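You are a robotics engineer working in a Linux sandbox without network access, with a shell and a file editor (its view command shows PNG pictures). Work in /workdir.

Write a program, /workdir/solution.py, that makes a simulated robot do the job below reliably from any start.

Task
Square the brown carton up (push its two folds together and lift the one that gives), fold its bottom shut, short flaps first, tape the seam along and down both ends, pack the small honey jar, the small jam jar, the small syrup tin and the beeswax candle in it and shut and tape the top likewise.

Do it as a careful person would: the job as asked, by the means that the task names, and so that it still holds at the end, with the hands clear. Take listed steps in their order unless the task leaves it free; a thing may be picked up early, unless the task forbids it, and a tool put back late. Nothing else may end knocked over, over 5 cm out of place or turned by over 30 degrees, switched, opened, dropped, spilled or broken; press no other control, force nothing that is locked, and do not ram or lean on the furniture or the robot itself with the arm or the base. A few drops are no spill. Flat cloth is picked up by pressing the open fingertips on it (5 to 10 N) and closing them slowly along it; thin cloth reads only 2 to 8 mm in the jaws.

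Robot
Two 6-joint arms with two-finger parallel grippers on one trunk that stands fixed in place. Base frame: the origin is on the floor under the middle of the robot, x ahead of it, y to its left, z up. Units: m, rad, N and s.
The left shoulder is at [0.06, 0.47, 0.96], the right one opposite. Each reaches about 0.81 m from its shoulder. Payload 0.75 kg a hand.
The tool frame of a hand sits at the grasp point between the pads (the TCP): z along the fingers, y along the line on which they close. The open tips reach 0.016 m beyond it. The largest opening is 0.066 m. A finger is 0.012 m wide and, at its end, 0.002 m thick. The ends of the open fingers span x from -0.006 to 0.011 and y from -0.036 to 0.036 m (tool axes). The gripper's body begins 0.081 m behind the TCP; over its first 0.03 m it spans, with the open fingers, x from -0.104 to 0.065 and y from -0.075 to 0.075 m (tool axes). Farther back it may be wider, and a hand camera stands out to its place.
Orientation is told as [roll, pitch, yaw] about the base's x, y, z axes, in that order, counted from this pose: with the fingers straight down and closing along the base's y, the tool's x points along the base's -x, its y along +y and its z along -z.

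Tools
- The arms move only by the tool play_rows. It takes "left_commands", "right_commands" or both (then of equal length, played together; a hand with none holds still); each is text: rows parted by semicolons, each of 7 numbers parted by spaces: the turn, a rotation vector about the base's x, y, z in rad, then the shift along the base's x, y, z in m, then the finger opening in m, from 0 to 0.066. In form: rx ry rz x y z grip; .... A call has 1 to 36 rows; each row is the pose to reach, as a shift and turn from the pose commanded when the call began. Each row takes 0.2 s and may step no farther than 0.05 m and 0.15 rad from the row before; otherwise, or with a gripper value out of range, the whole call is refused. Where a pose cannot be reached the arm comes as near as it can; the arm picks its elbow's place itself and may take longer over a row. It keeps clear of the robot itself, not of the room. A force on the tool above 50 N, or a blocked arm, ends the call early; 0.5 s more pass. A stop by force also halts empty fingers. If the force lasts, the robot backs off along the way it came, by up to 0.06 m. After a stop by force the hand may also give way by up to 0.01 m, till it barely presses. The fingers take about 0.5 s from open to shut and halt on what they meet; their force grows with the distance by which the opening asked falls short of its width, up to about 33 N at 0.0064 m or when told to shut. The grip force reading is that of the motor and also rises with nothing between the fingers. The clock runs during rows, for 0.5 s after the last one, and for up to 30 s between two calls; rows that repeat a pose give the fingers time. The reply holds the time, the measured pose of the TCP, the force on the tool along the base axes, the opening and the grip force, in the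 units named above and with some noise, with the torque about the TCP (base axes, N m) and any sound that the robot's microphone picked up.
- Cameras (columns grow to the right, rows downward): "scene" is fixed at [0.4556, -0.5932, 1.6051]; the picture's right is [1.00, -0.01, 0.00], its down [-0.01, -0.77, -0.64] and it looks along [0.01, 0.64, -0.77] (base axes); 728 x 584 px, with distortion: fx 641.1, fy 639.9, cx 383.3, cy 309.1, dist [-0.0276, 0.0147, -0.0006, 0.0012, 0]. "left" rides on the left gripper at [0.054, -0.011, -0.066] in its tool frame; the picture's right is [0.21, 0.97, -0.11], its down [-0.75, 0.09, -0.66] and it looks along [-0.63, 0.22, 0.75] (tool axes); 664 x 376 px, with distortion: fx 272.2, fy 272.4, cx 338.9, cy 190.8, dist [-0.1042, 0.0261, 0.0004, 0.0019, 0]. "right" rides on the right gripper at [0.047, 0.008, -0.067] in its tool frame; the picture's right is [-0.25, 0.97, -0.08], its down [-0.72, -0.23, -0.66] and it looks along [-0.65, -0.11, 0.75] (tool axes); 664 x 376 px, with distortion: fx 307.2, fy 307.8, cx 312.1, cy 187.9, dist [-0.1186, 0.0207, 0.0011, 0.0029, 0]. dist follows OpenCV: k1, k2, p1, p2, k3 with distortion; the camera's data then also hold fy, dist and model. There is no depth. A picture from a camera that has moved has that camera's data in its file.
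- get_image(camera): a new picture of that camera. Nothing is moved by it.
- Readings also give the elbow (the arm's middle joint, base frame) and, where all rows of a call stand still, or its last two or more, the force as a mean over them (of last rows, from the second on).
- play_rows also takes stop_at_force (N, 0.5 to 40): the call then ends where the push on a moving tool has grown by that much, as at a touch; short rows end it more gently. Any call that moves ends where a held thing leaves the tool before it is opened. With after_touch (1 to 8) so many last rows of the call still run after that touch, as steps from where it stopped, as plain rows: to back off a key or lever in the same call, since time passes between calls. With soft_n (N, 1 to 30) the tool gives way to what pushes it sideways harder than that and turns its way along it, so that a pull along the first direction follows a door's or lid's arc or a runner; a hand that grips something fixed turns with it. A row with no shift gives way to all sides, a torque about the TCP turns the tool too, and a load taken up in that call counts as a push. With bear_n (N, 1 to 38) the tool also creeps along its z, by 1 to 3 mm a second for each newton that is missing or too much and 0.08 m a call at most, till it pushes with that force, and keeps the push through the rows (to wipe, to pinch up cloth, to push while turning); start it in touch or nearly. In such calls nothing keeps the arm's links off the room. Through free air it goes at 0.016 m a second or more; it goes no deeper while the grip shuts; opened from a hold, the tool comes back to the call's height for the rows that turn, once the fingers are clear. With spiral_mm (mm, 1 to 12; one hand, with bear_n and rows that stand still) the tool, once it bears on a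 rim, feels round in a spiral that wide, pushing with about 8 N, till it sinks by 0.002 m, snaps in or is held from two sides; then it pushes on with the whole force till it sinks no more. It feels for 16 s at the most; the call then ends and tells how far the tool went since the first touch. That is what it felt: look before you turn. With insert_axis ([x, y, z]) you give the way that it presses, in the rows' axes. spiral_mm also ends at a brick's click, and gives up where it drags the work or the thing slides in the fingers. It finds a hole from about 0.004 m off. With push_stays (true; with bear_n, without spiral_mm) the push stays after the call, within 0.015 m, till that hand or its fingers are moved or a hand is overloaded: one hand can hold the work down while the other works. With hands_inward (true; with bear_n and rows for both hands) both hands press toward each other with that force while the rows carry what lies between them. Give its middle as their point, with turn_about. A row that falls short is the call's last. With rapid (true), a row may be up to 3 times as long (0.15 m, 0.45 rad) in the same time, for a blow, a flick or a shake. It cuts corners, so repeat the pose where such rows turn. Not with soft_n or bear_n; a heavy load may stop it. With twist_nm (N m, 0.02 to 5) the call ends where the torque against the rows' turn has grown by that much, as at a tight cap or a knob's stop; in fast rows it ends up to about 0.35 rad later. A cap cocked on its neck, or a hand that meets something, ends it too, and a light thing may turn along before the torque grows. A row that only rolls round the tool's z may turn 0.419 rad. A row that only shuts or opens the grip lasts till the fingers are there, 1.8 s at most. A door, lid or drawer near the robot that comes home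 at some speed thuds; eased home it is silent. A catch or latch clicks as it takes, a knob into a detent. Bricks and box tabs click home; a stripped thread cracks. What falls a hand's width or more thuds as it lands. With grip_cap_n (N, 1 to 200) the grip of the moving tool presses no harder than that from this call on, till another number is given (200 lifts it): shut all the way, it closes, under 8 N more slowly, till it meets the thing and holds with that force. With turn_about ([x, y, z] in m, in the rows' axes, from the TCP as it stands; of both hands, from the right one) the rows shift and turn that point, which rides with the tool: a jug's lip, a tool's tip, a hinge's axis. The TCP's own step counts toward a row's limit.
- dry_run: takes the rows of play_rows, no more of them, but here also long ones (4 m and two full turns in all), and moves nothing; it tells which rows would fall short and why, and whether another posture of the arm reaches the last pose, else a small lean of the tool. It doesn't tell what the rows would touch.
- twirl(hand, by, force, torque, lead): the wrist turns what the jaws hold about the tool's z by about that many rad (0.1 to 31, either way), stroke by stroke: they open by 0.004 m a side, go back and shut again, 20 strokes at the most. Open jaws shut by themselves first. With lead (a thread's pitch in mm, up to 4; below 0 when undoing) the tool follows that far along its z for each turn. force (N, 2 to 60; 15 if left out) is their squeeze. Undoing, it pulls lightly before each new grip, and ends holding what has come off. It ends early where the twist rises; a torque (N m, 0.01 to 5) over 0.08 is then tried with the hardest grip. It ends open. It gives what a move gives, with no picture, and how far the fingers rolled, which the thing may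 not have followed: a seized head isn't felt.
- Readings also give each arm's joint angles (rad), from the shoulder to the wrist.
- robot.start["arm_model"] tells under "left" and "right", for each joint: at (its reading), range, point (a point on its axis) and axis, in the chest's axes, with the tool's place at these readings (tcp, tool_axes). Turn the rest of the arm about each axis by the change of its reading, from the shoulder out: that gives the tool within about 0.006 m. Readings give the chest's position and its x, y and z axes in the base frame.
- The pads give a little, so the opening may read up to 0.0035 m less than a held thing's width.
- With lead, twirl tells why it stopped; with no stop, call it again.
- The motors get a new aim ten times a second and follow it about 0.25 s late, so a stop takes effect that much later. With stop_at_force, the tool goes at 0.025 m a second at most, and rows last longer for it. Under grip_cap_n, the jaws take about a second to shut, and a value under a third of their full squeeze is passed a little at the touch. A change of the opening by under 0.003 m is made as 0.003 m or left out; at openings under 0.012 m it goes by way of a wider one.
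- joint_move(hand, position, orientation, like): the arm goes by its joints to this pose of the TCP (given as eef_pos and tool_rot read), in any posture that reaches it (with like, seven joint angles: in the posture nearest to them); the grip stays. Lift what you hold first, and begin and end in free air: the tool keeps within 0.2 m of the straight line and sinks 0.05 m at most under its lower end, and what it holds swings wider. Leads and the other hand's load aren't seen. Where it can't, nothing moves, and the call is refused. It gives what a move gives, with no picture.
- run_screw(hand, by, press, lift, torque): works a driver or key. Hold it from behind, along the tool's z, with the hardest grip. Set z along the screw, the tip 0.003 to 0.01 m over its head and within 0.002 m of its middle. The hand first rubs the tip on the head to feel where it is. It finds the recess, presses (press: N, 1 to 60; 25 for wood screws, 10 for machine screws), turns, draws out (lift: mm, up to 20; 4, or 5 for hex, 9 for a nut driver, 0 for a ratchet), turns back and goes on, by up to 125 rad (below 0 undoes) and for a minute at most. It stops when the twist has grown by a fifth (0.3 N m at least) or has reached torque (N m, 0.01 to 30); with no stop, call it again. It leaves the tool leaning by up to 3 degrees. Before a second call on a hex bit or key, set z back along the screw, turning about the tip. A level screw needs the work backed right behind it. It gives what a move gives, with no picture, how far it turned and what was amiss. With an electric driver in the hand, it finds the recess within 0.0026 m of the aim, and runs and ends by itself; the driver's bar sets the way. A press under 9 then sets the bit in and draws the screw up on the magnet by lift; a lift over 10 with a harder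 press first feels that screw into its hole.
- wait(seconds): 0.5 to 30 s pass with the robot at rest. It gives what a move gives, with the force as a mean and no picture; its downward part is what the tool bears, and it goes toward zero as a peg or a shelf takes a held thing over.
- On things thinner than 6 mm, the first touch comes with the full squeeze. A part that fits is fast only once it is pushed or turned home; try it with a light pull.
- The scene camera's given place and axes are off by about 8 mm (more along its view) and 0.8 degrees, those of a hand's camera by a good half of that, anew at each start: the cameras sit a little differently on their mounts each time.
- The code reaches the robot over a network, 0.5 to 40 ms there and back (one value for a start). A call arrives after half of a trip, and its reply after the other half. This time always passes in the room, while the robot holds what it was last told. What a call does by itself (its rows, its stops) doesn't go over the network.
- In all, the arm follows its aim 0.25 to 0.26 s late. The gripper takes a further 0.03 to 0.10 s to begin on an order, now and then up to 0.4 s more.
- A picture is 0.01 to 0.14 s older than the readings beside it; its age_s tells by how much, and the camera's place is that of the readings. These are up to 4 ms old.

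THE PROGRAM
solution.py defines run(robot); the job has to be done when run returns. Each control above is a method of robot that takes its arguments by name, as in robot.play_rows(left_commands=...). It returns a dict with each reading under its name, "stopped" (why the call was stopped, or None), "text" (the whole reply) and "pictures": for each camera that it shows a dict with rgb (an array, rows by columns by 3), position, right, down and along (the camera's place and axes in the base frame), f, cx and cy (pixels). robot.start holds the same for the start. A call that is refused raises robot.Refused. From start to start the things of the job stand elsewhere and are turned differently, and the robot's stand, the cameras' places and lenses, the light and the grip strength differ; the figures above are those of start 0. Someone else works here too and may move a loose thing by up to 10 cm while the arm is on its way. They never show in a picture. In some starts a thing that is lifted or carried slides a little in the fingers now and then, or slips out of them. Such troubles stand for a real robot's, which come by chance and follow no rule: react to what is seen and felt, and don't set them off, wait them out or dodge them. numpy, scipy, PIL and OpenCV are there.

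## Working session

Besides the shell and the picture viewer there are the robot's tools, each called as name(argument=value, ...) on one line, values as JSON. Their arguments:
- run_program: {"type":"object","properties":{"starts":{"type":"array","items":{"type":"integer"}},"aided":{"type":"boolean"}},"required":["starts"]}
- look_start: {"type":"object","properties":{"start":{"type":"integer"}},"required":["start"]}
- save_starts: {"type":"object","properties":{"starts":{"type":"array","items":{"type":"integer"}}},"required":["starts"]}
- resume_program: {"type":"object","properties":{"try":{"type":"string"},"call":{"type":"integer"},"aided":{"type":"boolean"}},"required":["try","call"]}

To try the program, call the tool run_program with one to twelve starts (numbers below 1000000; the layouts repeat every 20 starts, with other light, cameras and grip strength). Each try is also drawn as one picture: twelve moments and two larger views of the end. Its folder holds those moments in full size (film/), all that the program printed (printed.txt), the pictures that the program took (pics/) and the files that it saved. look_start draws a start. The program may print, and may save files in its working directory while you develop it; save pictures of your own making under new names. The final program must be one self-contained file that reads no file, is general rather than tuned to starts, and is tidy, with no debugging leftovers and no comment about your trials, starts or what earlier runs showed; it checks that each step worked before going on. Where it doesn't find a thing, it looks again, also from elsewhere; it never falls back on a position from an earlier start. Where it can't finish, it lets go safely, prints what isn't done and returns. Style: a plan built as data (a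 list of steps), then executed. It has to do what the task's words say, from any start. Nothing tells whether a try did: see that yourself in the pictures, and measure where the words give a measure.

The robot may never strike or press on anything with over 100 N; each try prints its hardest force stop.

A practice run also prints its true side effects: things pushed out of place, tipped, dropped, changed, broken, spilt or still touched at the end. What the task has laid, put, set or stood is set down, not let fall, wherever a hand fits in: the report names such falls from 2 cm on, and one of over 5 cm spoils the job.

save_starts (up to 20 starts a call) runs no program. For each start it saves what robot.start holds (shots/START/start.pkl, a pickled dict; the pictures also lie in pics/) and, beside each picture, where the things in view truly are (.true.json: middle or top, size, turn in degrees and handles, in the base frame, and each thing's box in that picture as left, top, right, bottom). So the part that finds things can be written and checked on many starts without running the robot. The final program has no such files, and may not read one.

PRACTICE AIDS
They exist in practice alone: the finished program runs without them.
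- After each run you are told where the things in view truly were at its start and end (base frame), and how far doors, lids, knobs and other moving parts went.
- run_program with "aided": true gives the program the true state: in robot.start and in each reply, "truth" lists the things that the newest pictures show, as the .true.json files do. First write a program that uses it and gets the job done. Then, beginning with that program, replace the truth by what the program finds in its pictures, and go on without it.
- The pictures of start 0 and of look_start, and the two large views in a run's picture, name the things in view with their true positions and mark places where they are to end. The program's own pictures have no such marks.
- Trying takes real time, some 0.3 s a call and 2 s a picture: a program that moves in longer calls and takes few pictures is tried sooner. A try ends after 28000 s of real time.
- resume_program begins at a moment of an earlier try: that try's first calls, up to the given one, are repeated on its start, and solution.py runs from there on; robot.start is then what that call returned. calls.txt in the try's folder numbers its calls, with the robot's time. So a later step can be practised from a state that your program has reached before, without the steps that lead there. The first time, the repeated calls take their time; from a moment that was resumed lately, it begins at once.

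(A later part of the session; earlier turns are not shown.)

```bash
cd /workdir; for s in 843 851 848; do echo == $s; grep -E "^tape |^roll|TEXT|^wall|^run" runs/119_start$s/notes.txt | cut -c1-170 | head -70; done
```

```text
== 843
TEXT 173 heard: rip
roll (4,-131,-42) F(9,-11,-9)  g0
roll (4,-129,-27) F(-1,-3,-11)  g0
TEXT 175 heard: rip
roll (4,-129,-26) F(6,-11,-9)  g0
roll (4,-130,-16) F(0,-5,-12)  g2
roll (5,-132,-19) F(1,-5,-10)  g5
roll (5,-130,-17) F(1,-3,-11)  g7
roll (5,-130,-15) F(-1,-4,-10)  g8
TEXT 180 heard: rip
roll (5,-126,9) F(1,-1,-10)  g9
roll (7,-105,37) F(12,-4,-4)  g0
roll (5,-110,15) F(1,-3,11)  g0
roll (1,-44,11) F(9,-1,3)  g0
TEXT 185 heard: snap
roll (3,95,9) F(-7,-6,2)  g-0
roll (3,119,10) F(-7,-6,3)  g-0
roll (8,149,-5) F(2,2,0)  g-0
roll (6,133,-5) F(10,14,-7)  g-0
roll (7,133,-12) F(10,13,-7)  g-2
roll (7,134,-16) F(-4,-2,-6)  g-6
TEXT 192 heard: rip
roll (6,134,-15) F(-7,-8,-4)  g-9
TEXT 193 heard: rip
roll (5,133,-26) F(2,5,0)  g-11
TEXT 194 heard: rip
roll (7,132,-42) F(3,6,0)  g-11
roll (7,159,-49) F(9,11,-9)  g-11
roll (9,175,-38) F(8,9,-9)  g-11
TEXT 197 heard: snap
roll (8,174,70) F(0,2,-9)  g-11
tape #####.................### aim 0.0050
TEXT 245 heard: rip
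roll (6,-130,-40) F(9,-12,-10)  g0
roll (5,-129,-27) F(0,-3,-12)  g0
TEXT 247 heard: rip
roll (5,-128,-25) F(5,-8,-10)  g0
roll (5,-128,-18) F(1,-5,-12)  g2
roll (6,-131,-22) F(0,-3,-11)  g6
roll (5,-130,-18) F(2,-5,-11)  g8
roll (5,-130,-16) F(-2,-3,-11)  g10
roll (4,-130,-18) F(3,-8,-8)  g12
roll (4,-130,-17) F(0,-5,-9)  g14
roll (4,-130,-19) F(-1,-5,-9)  g16
TEXT 255 heard: rip
roll (4,-129,-14) F(-3,-3,-8)  g17
roll (5,-115,16) F(2,-1,-9)  g17
roll (8,-104,36) F(12,-4,-5)  g0
roll (6,-110,14) F(5,-1,12)  g0
roll (2,-44,11) F(9,-2,6)  g0
TEXT 261 heard: snap
roll (2,96,9) F(-7,-6,4)  g-0
roll (3,119,9) F(-7,-7,2)  g-0
TEXT 263 heard: rip
roll (8,148,-7) F(3,3,1)  g-0
roll (7,132,-9) F(10,16,-7)  g-1
roll (7,135,-20) F(6,7,-7)  g-6
roll (7,133,-12) F(-8,-7,-4)  g-9
roll (7,133,-11) F(-9,-7,-3)  g-11
roll (6,133,-9) F(-9,-6,-3)  g-13
TEXT 270 heard: rip
roll (6,133,-9) F(-8,-5,-3)  g-15
TEXT 271 heard: rip
roll (6,133,-26) F(2,8,0)  g-17
TEXT 272 heard: rip
roll (6,132,-42) F(2,8,0)  g-17
roll (7,158,-49) F(9,11,-8)  g-17
roll (7,174,-36) F(10,10,-8)  g-17
TEXT 275 heard: snap
roll (9,174,70) F(0,1,-10)  g-17
== 851
TEXT 187 heard: rip
roll (5,-131,-38) F(8,-12,-10)  g0
roll (5,-130,-25) F(-1,-3,-11)  g0
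TEXT 189 heard: rip
roll (5,-129,-24) F(6,-10,-8)  g0
roll (4,-128,-10) F(-2,-4,-12)  g1
TEXT 191 heard: rip
roll (5,-122,16) F(-1,-2,-10)  g1
roll (9,-106,38) F(11,-3,-4)  g0
roll (6,-107,15) F(2,-1,12)  g0
TEXT 194 heard: rip, rip
roll (3,-43,11) F(9,-2,2)  g0
TEXT 196 heard: rip, rip, rip, rip
roll (3,94,10) F(-8,-7,4)  g-0
TEXT 197 heard: rip
roll (3,117,11) F(-6,-7,3)  g-0
roll (7,148,-7) F(2,2,-1)  g-0
roll (7,130,-7) F(10,14,-7)  g-0
roll (7,128,-6) F(9,12,-7)  g-0
roll (7,125,-6) F(8,13,-6)  g-1
roll (7,127,-17) F(8,12,-6)  g-5
TEXT 204 heard: rip
roll (7,128,-19) F(-7,-7,-3)  g-10
roll (6,128,-28) F(2,6,0)  g-13
roll (6,129,-30) F(-9,-6,-3)  g-15
roll (6,128,-29) F(-9,-6,-3)  g-16
TEXT 208 heard: rip
roll (5,127,-40) F(3,10,0)  g-16
roll (7,159,-51) F(3,4,-9)  g-17
roll (8,174,-36) F(9,12,-7)  g-17
TEXT 211 heard: snap
roll (8,174,69) F(2,2,-9)  g-17
tape ######################### aim 0.0052
TEXT 456 heard: rip
roll (1,-131,-40) F(6,-10,-11)  g0
roll (0,-129,-29) F(6,-8,-12)  g1
TEXT 458 heard: rip
roll (-1,-131,-35) F(6,-9,-10)  g3
TEXT 459 heard: rip
roll (-1,-129,-21) F(5,-8,-12)  g5
TEXT 460 heard: rip
roll (-1,-131,-6) F(6,-7,-12)  g8
roll (7,-108,37) F(4,-1,-10)  g1
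roll (5,-105,14) F(2,-1,9)  g0
roll (5,-43,11) F(-8,-4,6)  g0
TEXT 465 heard: snap
roll (3,91,9) F(-6,-8,5)  g-0
roll (5,115,11) F(-5,-9,6)  g-0
roll (8,148,-7) F(1,3,-1)  g-0
TEXT 469 heard: rip
roll (6,128,-8) F(8,15,-10)  g-0
roll (7,128,-23) F(-8,-10,0)  g-0
roll (6,127,-25) F(3,6,-2)  g-0
roll (5,125,-27) F(2,5,-2)  g-1
roll (4,128,-38) F(1,5,-1)  g-5
TEXT 474 heard: rip
roll (5,127,-37) F(-8,-8,-1)  g-9
TEXT 475 heard: snap, rip
roll (5,126,-50) F(1,8,-1)  g-11
roll (7,157,-48) F(7,13,-10)  g-11
roll (8,174,-37) F(8,12,-9)  g-11
TEXT 478 heard: snap
roll (9,175,70) F(-2,0,-12)  g-11
tape ###..........#........### aim 0.0050
TEXT 524 heard: rip
roll (3,-131,-42) F(7,-9,-12)  g0
roll (0,-129,-28) F(7,-9,-14)  g0
TEXT 526 heard: rip
roll (0,-128,-28) F(5,-7,-8)  g1
TEXT 527 heard: rip
== 848
roll (4,-132,-48) F(9,-9,-10)  g2
roll (3,-133,-51) F(1,-2,-10)  g6
roll (5,-133,-51) F(-1,-1,-9)  g9
roll (4,-133,-52) F(-2,-1,-11)  g13
roll (5,-134,-51) F(-3,0,-9)  g16
roll (5,-133,-47) F(-3,-1,-8)  g17
roll (4,-132,-46) F(1,-7,-6)  g18
TEXT 180 heard: rip
roll (4,-131,-32) F(0,-4,-12)  g20
TEXT 181 heard: rip
roll (5,-131,-14) F(1,-6,-12)  g21
TEXT 182 heard: rip
roll (5,-131,3) F(0,-6,-12)  g21
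TEXT 183 heard: rip
roll (7,-106,36) F(10,-3,-4)  g0
roll (6,-109,15) F(2,-1,11)  g0
TEXT 185 heard: rip, rip
roll (3,-44,12) F(9,-3,2)  g0
TEXT 187 heard: rip, rip, rip, rip
roll (3,103,3) F(-7,-7,2)  g-2
roll (2,128,3) F(-6,-7,1)  g-6
roll (8,142,3) F(2,2,0)  g-2
roll (6,132,-15) F(10,13,-8)  g-6
roll (6,133,-18) F(-3,-3,-7)  g-9
roll (7,133,-17) F(-6,-7,-4)  g-13
roll (7,134,-12) F(-8,-8,-4)  g-15
roll (7,133,-10) F(-7,-7,-3)  g-16
roll (7,133,-10) F(-4,-1,-3)  g-18
TEXT 197 heard: snap, rip
roll (7,130,-10) F(-4,-1,-2)  g-20
roll (6,129,-26) F(1,6,0)  g-21
roll (6,129,-29) F(0,4,-1)  g-23
TEXT 200 heard: rip
roll (6,128,-45) F(3,9,1)  g-24
roll (6,146,-39) F(8,10,-9)  g-20
roll (8,154,-29) F(8,9,-7)  g-15
TEXT 203 heard: snap
roll (9,171,72) F(-1,2,-10)  g-14
tape #####################.### aim 0.0050
roll (5,-129,-43) F(10,-10,-10)  g1
roll (3,-131,-57) F(8,-9,-9)  g6
roll (3,-130,-58) F(-3,0,-10)  g11
roll (3,-130,-52) F(-3,-1,-8)  g15
roll (3,-130,-51) F(-4,-2,-8)  g18
TEXT 255 heard: rip
roll (3,-129,-45) F(-3,-3,-9)  g19
TEXT 256 heard: rip
roll (4,-129,-30) F(-1,-4,-12)  g19
TEXT 257 heard: rip
roll (4,-128,-10) F(0,-4,-11)  g19
roll (4,-102,47) F(1,0,-11)  g8
roll (5,-117,15) F(1,0,-10)  g8
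roll (5,-110,19) F(9,-6,-7)  g7
roll (7,-106,36) F(11,-4,-5)  g0
TEXT 262 heard: rip
roll (5,-108,14) F(3,-2,9)  g0
TEXT 263 heard: rip, rip
roll (2,-43,11) F(8,-2,6)  g0
TEXT 265 heard: rip, rip, rip, rip
roll (3,96,7) F(-7,-6,2)  g-1
roll (3,135,0) F(-7,-8,3)  g-6
TEXT 267 heard: rip
roll (7,136,9) F(0,1,-1)  g-0
roll (7,130,-12) F(9,12,-8)  g-2
roll (8,132,-16) F(-3,-4,-7)  g-6
roll (8,130,-12) F(-6,-9,-3)  g-8
roll (7,130,-6) F(-8,-9,-3)  g-9
roll (8,132,-12) F(-4,-2,-2)  g-13
roll (7,131,-13) F(-7,-7,-2)  g-16
roll (7,130,-10) F(-6,-7,-2)  g-18
```

```bash
cd /workdir/dev; wc -l p*.py; sed -n '/def lift_gun/,/def turn_over/p' p7_job.py
```

```text
   307 p0_core.py
    73 p1_sight.py
   150 p2_flat.py
   320 p3_things.py
   206 p4_carton.py
    87 p5_robot.py
   339 p6_work.py
   684 p7_job.py
    52 p8_plan.py
    14 plot.py
  2232 total
    def lift_gun(self):
        right = self.right

        def grasp():
            ways = [way[1:] for way in self.grasps(self.gun) if way[1] is right]
            if not ways:
                raise Trouble("the right hand cannot get at the tape gun")
            return ways[0]

        self.pick(self.gun, grasp)
        self.go({right: [self.hoisted(right.goal + Z * -0.03)]}, step=0.01)

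    def take_gun(self):
        right = self.right
        self.lift_gun()
        self.travel(right, right.place(GUN_UP))
        self.swing(right, right.place(GUN_READY), GUN_READY)

    def return_gun(self):
        right = self.right
        if right.q[4] < 0:
            self.travel(right, right.place(GUN_READY))
            self.swing(right, right.place(GUN_UP), GUN_UP)
        if self.gun.place is None:
            self.shift_gun(0)
            self.travel(right, self.hoisted(self.gun.home @ self.held[right][1].inv())); self.gunsay("hoisted %.4f" % (right.width - self.held[right][2]), Pose())
            self.put(right, self.gun.home)
            self.release(right)

    def hoisted(self, pose):
        """The hand's pose so high over this one that the gun's nose is free however it sags; from now on the arm allows for that."""
        right, held = self.right, self.held[self.right][1]
        right.bulk = np.vstack([carried(self.gun.balls, held @ self.gun.sagged(angle)) for angle in (0, 22, 45)])
        return pose + (Z * 0.17 + (right.shoulder - pose.p) * (0.065, 0.065, 0))

    def straighten_gun(self, top):
        """The heavy gun sags in the jaws when it is lifted; now that it hangs, a left fingertip pushes it back by its side plate."""
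        left, right = self.arms
        self.travel(right, self.gun_at(top, 0.03, 0.09, 20))
        held = self.held[right][1]

        def nudge(turn, tilt):
            return [Pose(right.pose @ held @ self.gun.sagged(angle) @ self.gun.plate, top.R @ aim(turn, tilt)) for angle in (55, 40, 25, 10, 0)]

        first, *path = nudge(*self.easiest(left, nudge, variants((-130, -120), (75, 85, 65))))
        self.travel(left, first, 0.0); self.gunsay("sagged", top)
        self.work({left: path}, step=0.01)
        self.settle({left: path[-1]}); self.gunsay("straight", top); self.peek("settled")
        self.go({left: [backed(path[-2], 0.06)]})
        right.bulk, self.held[right], self.give = carried(self.gun.balls, held), (self.gun, held, right.width), 0.0

    def gun_at(self, top, *station):
        """The hand's pose that has the roller at the station."""
        return top @ Pose(X * self.tape_aim) @ self.gun.rolling(*station) @ self.held[self.right][1].inv()

    def roller_over(self, top):
        return top.inv() @ self.right.pose @ self.held[self.right][1] @ self.gun.roller

    def shift_gun(self, give, slide=0.0):
        """Takes note that the gun stands turned in the jaws by that much; it walks out of them a little as it turns."""
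        gun, held, width = self.held[self.right]
        turn, self.give, pivot = give - self.give, give, held.inv().p
        held = held @ Pose(pivot, spin(Z, turn)) @ Pose(X * (slide + 0.00027 * abs(turn)) - pivot)
        self.held[self.right] = gun, held, width

    def roll(self, top, stations, push=np.zeros(3)):
        """Takes the roller through the stations (y, z, lean) with a push; tells whether tape was heard to come off the roll.

        A push on a wall may turn the gun in the jaws; how far shows in how much they are pried apart.
        """
        right = self.right
        _, held, width = self.held[right]
        path = [right.pressing(self.gun_at(top, *station), top.R @ push, held @ self.gun.roller) for station in stations]
        self.heard = ""
        self.go({right: path + path[-1:]}, step=0.008, turn=0.07)
        give = np.interp(right.width - width, (0.0002, 0.001, 0.0042, 0.0083, 0.014), (0, 5, 16, 23.5, 32))
        self.shift_gun(math.copysign(give, -stations[-1][0])); self.gunsay("roll", top)
        return "rip" in self.heard

    def run_wall(self, top, stations, force, limit):
        """Rolls along an end wall, pressing harder till the tape is heard to take; returns the roller's y at each station."""
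        inward, felt = Y * -np.sign(stations[0][0]), []
        for station in stations:
            for _ in range(9):
                give = self.give
                taken = self.roll(top, [station], inward * force)
                is_firm = abs(self.give - give) < 2
                if taken or (is_firm and force > limit + self.attempt):
                    break
                force += 2 * is_firm
            felt.append(self.roller_over(top)[1])
        return felt

    def start_strip(self, top, force):
        """Lays the tape up the right end wall and onto the top; returns the top's frame as it was felt."""
        felt = self.run_wall(top, stroke((-WALL, -0.04, -50), (-WALL, 0.008, -50), 4), force, 8)
        top = top @ Pose(Y * np.clip(felt[2] + WALL, -0.003, 0.012))
        self.shift_gun(0)
        self.roll(top, ROUND_EDGE)
        self.roll(top, [(-0.107, 0.012, 0)], Z * -8)
        if self.roller_over(top)[2] < 0.002:
            raise Trouble("the roller has missed the top")
        self.shift_gun(self.give, self.roller_over(top)[2] - 0.012)
        return top

    def lay_tape(self):
        """Lays one strip up the right end wall, along the seam and down the left end wall, and tears it off."""
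        left, right = self.arms
        self.inspect(left)
        top = self.carton.top

        def astride(turn, tilt):
            return [top @ Pose((0, 0.02, z), aim(-90 + turn, tilt)) for z in (0.075, 0.02, 0.002)]

        def behind(tilt):
            return [top @ Pose((x, y, z), aim(-130, tilt)) for x, y, z in ((0.15, 0.06, 0.05), (0.035, -0.02, 0.03), (0.03, -0.02, 0.002))]

        def over_stand(z):
            return next((WALL, z, lean) for lean in range(65, 0, -2) if gap(hand_balls(self.gun_at(top, WALL, z, lean), 0), [STAND]) > 0)

        self.straighten_gun(top)
        self.travel(right, self.gun_at(top, *BESIDE_WALL))
        over, lower, hold = astride(*self.easiest(left, astride, variants((0, -12), (45, 38, 30))))
        self.travel(left, over, OPEN)
        self.work({left: [lower, (hold, 0.04), left.pressing(hold, Z * -22 * self.firmness)]})
        self.carton.flaps[:] = rad(90); self.mark("start")
        top = self.start_strip(top, 6.5)
        if "snap" in self.heard:
            self.roll(top, [*ROUND_EDGE[::-1], BESIDE_WALL])
            top = self.start_strip(top, 8.5)
        self.roll(top, stroke((-0.107, 0.012, 0), (-0.04, 0.012, 0), 3), Z * -8)
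        aside, lower, hold_again = behind(*self.easiest(left, behind, variants((45, 52, 38, 60))))
        self.go({left: [hold, over, (aside, 0.0)]}, step=0.02)
        self.roll(top, stroke((-0.04, 0.012, 0), (0.095, 0.012, 28), 6), Z * -8)
        self.carton.taped = True
        top = top @ Pose(Z * np.clip(self.roller_over(top)[2] - 0.012, -0.01, 0.003))
        self.roll(top, [(0.119, 0.012, 28)], Z * -8)
        self.roll(top, [(0.124, 0.036, 35), (WALL, 0.038, 60), (WALL + 0.015, 0.01, 65), (WALL + 0.012, -0.009, 65)])
        self.work({left: [lower, hold_again, left.pressing(hold_again, Z * -22 * self.firmness)]}, step=0.02)
        down = [over_stand(z) for z in (-0.007, -0.027, -0.046)]
        self.run_wall(top, down, 4.5, 10)
        for station in (down[-1] + vec(0.022, 0, -13), (0.175, -0.035, 30), (0.175, 0.07, 30)):
            self.roll(top, [station])
        self.go({left: [hold_again, lower, aside]}, step=0.02)

    def taping_place(self):
        """The aslant workplace, drawn in as far as the gun needs to start clear of the leaflet."""
        for place in stroke(ASLANT, DRAWN_IN, 5):
            gun = standing(self.workplace(*place), 0, self.carton.on_flaps).top @ self.gun.rolling(*BESIDE_WALL)
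            if gap(carried(self.gun.balls, gun), self.leaflet.solids()) > 0.03:
                break
        return place

    def tape(self):
        """Lays a strip, unless a whole one is there already, and leaves the gun where it came from."""
        if not self.attempt:
            self.tape_aim = 0.005
        if not (self.carton.taped and is_whole(*self.tape_found())):
            self.bring(self.taping_place(), 0.06 if self.carton.taped else 0.025); self.mark("aslant")
            self.travel(self.left, mirrored(self.left, *REST))
            self.take_gun(); self.mark("gun")
            self.lay_tape(); self.mark("laid")
        elif self.gun.is_astray:
            self.lift_gun()
        self.return_gun()

    def tape_found(self):
        self.inspect()
        taped, shown = tape_seen(self.carton, self.views)
        self.carton.taped = taped.any(axis=1).mean() > 0.6
        return taped, shown

    def check_tape(self):
        """Checks the strip; if it lies to one side, a next one is aimed better."""
        taped, shown = self.tape_found()
        if self.carton.taped:
            self.tape_aim -= np.sum(taped * ACROSS_SEAM) / taped.sum()
        note("tape", "".join(".#"[int(a)] if b else " " for a, b in zip(taped[:, 12], shown[:, 12])), "aim %.4f" % self.tape_aim)
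        if not is_whole(taped, shown):
            raise Trouble("the tape has gaps")

    # ------------------------------------------------------------ turning over and packing

    def flipping(self, start, end):
        """The paths on which the level fingers clamp the end walls, lift the carton and roll it half a turn."""
        stages = [(start, 0.109, 0, 0.03), (start, 0.109, 0, 0), *((start.blend(end, turn / 180), 0.195, turn, 0) for turn in range(0, 181, 15)),
                  (end, 0.082, 180, 0), (end, 0.092, 180, 0.025)]
        return {arm: [foot @ Pose((0, arm.side * (HALF_LENGTH + 0.002 + off), height),
                                  aim(-90 * arm.side, 90 if 0 < turn < 180 else 86, 180 + arm.side * (turn - 25)))
                      for foot, height, turn, off in stages] for arm in self.arms}

    def turn_over(self):
```

```bash
cd /workdir; grep -n -E "^tape |MARK|gun|sag" runs/119_start843/notes.txt | cut -c1-170 | head -60; echo; grep -n -E "^tape |MARK|gun|sag" runs/119_start851/notes.txt | cut -c1-170 | tail -45
```

```text
2:MARK survey call 58 t=68.2
11:MARK parked call 79 t=127.4
29:MARK square_up call 98 t=162.5
36:MARK stand_up call 104 t=180.2
47:MARK fold_first call 117 t=204.4
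48:MARK across call 117 t=204.4
70:MARK fold_long call 141 t=268.2
79:MARK aslant call 150 t=288.6
80:again 2 True tape gun 0.90
81:picked tape gun right w0.023 score 0.90 20.1
82:MARK gun call 161 t=320.7
87:sagged (8,31,93) F(-8,-3,-4)  g0
88:straighten_gun:1899 L(39,26,191) e(3,0,0) F(2,-1,4) R(25,65,335) e(2,2,2) F(-9,-3,-5) 
93:MARK start call 172 t=351.7
127:MARK laid call 198 t=414.1
129:put tape gun (-4,0,-3)
134:tape #####.................### aim 0.0050
140:MARK aslant call 220 t=463.5
141:again 2 True tape gun 0.93
142:picked tape gun right w0.022 score 0.93 20.1
143:MARK gun call 231 t=495.5
148:sagged (7,30,93) F(-10,-3,-7)  g0
149:straighten_gun:1899 L(40,24,191) e(4,-1,0) F(2,-1,4) R(25,64,336) e(1,0,2) F(-11,-3,-7) 
154:MARK start call 244 t=527.4
195:MARK laid call 276 t=597.2
197:put tape gun (-5,2,-4)
202:tape #####..............###### aim 0.0050
208:MARK aslant call 298 t=647.0
209:again 2 True tape gun 0.95
210:picked tape gun right w0.022 score 0.95 19.9
211:MARK gun call 309 t=679.6
216:sagged (6,30,94) F(-10,-4,-6)  g0
217:straighten_gun:1899 L(39,24,192) e(4,0,-1) F(2,-2,4) R(24,63,335) e(0,0,3) F(-10,-3,-8) 
222:MARK start call 322 t=711.3
260:MARK laid call 352 t=778.4
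262:put tape gun (-4,0,-3)
267:tape #####..............###### aim 0.0050
273:MARK aslant call 374 t=827.6
274:again 2 True tape gun 0.95
275:picked tape gun right w0.022 score 0.95 19.8
276:MARK gun call 385 t=859.6
281:sagged (7,30,93) F(-9,-5,-6)  g0
282:straighten_gun:1899 L(41,25,191) e(5,0,-1) F(3,-1,4) R(25,64,337) e(1,0,3) F(-10,-3,-6) 
287:MARK start call 396 t=889.9
328:MARK laid call 429 t=960.8
330:put tape gun (-4,-1,-3)
335:tape #####..............###### aim 0.0050
341:MARK aslant call 451 t=1010.4
342:again 2 True tape gun 0.95
343:picked tape gun right w0.022 score 0.95 19.9
344:MARK gun call 462 t=1042.3
349:sagged (6,28,92) F(-9,-4,-6)  g0
350:straighten_gun:1899 L(40,21,190) e(5,-1,0) F(3,-2,5) R(23,62,334) e(0,-2,1) F(-9,-4,-6) 
355:MARK start call 475 t=1074.1
391:MARK laid call 502 t=1138.1
393:put tape gun (-4,0,-3)
398:tape #####..............###### aim 0.0050

289:straighten_gun:1899 L(42,25,189) e(5,0,-3) F(3,-1,3) R(23,64,333) e(1,1,1) F(0,0,-1) 
294:MARK start call 455 t=956.9
327:MARK laid call 479 t=1016.9
329:put tape gun (1,-2,-1)
334:tape ###..........#........### aim 0.0050
340:MARK aslant call 500 t=1064.9
341:again 2 True tape gun 0.99
342:picked tape gun right w0.022 score 0.99 19.5
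343:MARK gun call 512 t=1097.5
348:sagged (7,29,91) F(1,-1,0)  g0
349:straighten_gun:1899 L(41,24,188) e(6,0,-2) F(4,-2,3) R(22,64,332) e(0,1,1) F(0,-1,0) 
354:MARK start call 523 t=1129.2
387:MARK laid call 551 t=1193.2
389:put tape gun (0,-1,0)
394:tape ###..........#.#......### aim 0.0050
400:MARK aslant call 572 t=1241.2
401:again 2 True tape gun 0.99
402:picked tape gun right w0.022 score 0.99 20.2
403:MARK gun call 584 t=1273.5
408:sagged (8,32,93) F(3,0,1)  g0
409:straighten_gun:1899 L(42,25,189) e(5,-1,-2) F(4,0,3) R(22,65,333) e(1,2,1) F(-1,0,0) 
414:MARK start call 596 t=1305.8
450:MARK laid call 628 t=1374.2
452:put tape gun (0,-1,0)
457:tape ####..................### aim 0.0050
463:MARK aslant call 649 t=1422.4
464:again 2 True tape gun 0.99
465:picked tape gun right w0.022 score 0.99 19.9
466:MARK gun call 661 t=1454.8
471:sagged (8,31,93) F(2,-1,0)  g0
472:straighten_gun:1899 L(42,25,189) e(6,-1,-3) F(4,-2,2) R(22,64,333) e(0,1,1) F(0,0,0) 
477:MARK start call 673 t=1486.8
514:MARK laid call 705 t=1555.1
516:put tape gun (0,0,-1)
521:tape ####..................### aim 0.0050
527:MARK aslant call 726 t=1602.9
528:again 2 True tape gun 0.99
529:picked tape gun right w0.022 score 0.99 19.8
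530:MARK gun call 738 t=1635.2
535:sagged (7,30,93) F(3,1,0)  g0
536:straighten_gun:1899 L(42,25,189) e(6,0,-2) F(3,-2,4) R(22,63,333) e(0,0,1) F(-1,0,-1) 
541:MARK start call 749 t=1666.7
581:MARK laid call 785 t=1739.2
583:put tape gun (-1,0,-1)
588:tape ####..................### aim 0.0050
```

```bash
cd /workdir; sed -n 70,140p runs/119_start843/notes.txt | cut -c1-200; ls runs/119_start843/ runs/119_start843/pics | head -120
```

```text
MARK fold_long call 141 t=268.2
easiest dragging (50, 180) 0.2
pinch 0.0026 R(41,-94,84) e(0,-1,-1) F(-5,-6,1) 
easiest packing - drag d
drag:1756 L(55,227,215) e(0,1,-1) F(-2,-12,5) R(40,-93,85) e(-1,0,0) F(-12,6,3) 
easiest look 0 0
easiest look 0 0
fit 0.82
track moved1 (-1,0,0) yaw0 sh-2/-2 fl(53,88,45,88)/(53,88,44,88)
MARK aslant call 150 t=288.6
again 2 True tape gun 0.90
picked tape gun right w0.023 score 0.90 20.1
MARK gun call 161 t=320.7
easiest look 0 0
fit 0.83
track moved1 (0,-1,0) yaw0 sh-2/-2 fl(52,87,45,88)/(53,88,45,88)
easiest nudge (-130, 75) 0.0
sagged (8,31,93) F(-8,-3,-4)  g0
straighten_gun:1899 L(39,26,191) e(3,0,0) F(2,-1,4) R(25,65,335) e(2,2,2) F(-9,-3,-5) 
straight (8,32,92) F(-9,-3,-5)  g0
settled L(37,26,191) e(3,0,-1) F(-1,11,-1) R(25,65,335) e(2,2,2) F(-9,-3,-5) 
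easiest astride (0, 45) 0.0
lay_tape:1977 L(0,24,57) e(-7,-19,58) F(-4,-17,31) R(23,-334,113) e(-1,0,0) F(0,2,-1) 
MARK start call 172 t=351.7
TEXT 173 heard: rip
roll (4,-131,-42) F(9,-11,-9)  g0
roll (4,-129,-27) F(-1,-3,-11)  g0
TEXT 175 heard: rip
roll (4,-129,-26) F(6,-11,-9)  g0
roll (4,-130,-16) F(0,-5,-12)  g2
roll (5,-132,-19) F(1,-5,-10)  g5
roll (5,-130,-17) F(1,-3,-11)  g7
roll (5,-130,-15) F(-1,-4,-10)  g8
TEXT 180 heard: rip
roll (5,-126,9) F(1,-1,-10)  g9
roll (7,-105,37) F(12,-4,-4)  g0
roll (5,-110,15) F(1,-3,11)  g0
roll (1,-44,11) F(9,-1,3)  g0
easiest behind (45,) 0.0
TEXT 185 heard: snap
roll (3,95,9) F(-7,-6,2)  g-0
roll (3,119,10) F(-7,-6,3)  g-0
roll (8,149,-5) F(2,2,0)  g-0
lay_tape:1991 L(32,-11,57) e(-4,-17,61) F(-2,-11,32) R(24,320,159) e(0,1,4) F(2,2,0) 
roll (6,133,-5) F(10,14,-7)  g-0
roll (7,133,-12) F(10,13,-7)  g-2
roll (7,134,-16) F(-4,-2,-6)  g-6
TEXT 192 heard: rip
roll (6,134,-15) F(-7,-8,-4)  g-9
TEXT 193 heard: rip
roll (5,133,-26) F(2,5,0)  g-11
TEXT 194 heard: rip
roll (7,132,-42) F(3,6,0)  g-11
roll (7,159,-49) F(9,11,-9)  g-11
roll (9,175,-38) F(8,9,-9)  g-11
TEXT 197 heard: snap
roll (8,174,70) F(0,2,-9)  g-11
MARK laid call 198 t=414.1
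hoisted 0.0000 (699,-292,941) F(-13,-4,-6)  g0
put tape gun (-4,0,-3)
easiest look 0 0
easiest look 0 0
fit 0.82
track moved5 (2,3,0) yaw0 sh-1/-2 fl(90,90,90,90)/(90,90,90,90)
tape #####.................### aim 0.0050
TROUBLE tape the bottom [] the tape has gaps
easiest look 0 0
easiest look 0 0
fit 0.86
track moved0 (0,0,0) yaw-0 sh-1/-1 fl(88,119,88,96)/(90,90,90,90)
MARK aslant call 220 t=463.5
runs/119_start843/:
calls.txt
film
film.png
looks.pkl
marks.pkl
notes.txt
pics
printed.txt
solution.py
trace.txt

runs/119_start843/pics:
000_left.json
000_left.png
000_right.json
000_right.png
000_scene.json
000_scene.png
004_left.json
004_left.png
005_right.json
005_right.png
006_scene.json
006_scene.png
008_left.json
008_left.png
009_right.json
009_right.png
011_left.json
011_left.png
012_right.json
012_right.png
015_left.json
015_left.png
016_right.json
016_right.png
017_scene.json
017_scene.png
019_left.json
019_left.png
020_right.json
020_right.png
022_left.json
022_left.png
023_right.json
023_right.png
026_left.json
026_left.png
027_right.json
027_right.png
028_scene.json
028_scene.png
031_left.json
031_left.png
033_left.json
033_left.png
035_left.json
035_left.png
038_left.json
038_left.png
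040_left.json
040_left.png
042_left.json
042_left.png
045_left.json
045_left.png
047_left.json
047_left.png
050_right.json
050_right.png
052_right.json
052_right.png
054_right.json
054_right.png
057_right.json
057_right.png
059_right.json
059_right.png
061_right.json
061_right.png
064_right.json
064_right.png
066_right.json
066_right.png
069_right.json
069_right.png
070_scene.json
070_scene.png
082_right.json
082_right.png
083_scene.json
083_scene.png
111_left.json
111_left.png
113_right.json
113_right.png
114_scene.json
114_scene.png
120_left.json
120_left.png
121_scene.json
121_scene.png
133_left.json
133_left.png
135_right.json
135_right.png
136_scene.json
136_scene.png
161_left.json
161_left.png
163_right.json
163_right.png
164_scene.json
164_scene.png
171_left.json
171_left.png
173_right.json
173_right.png
174_scene.json
```

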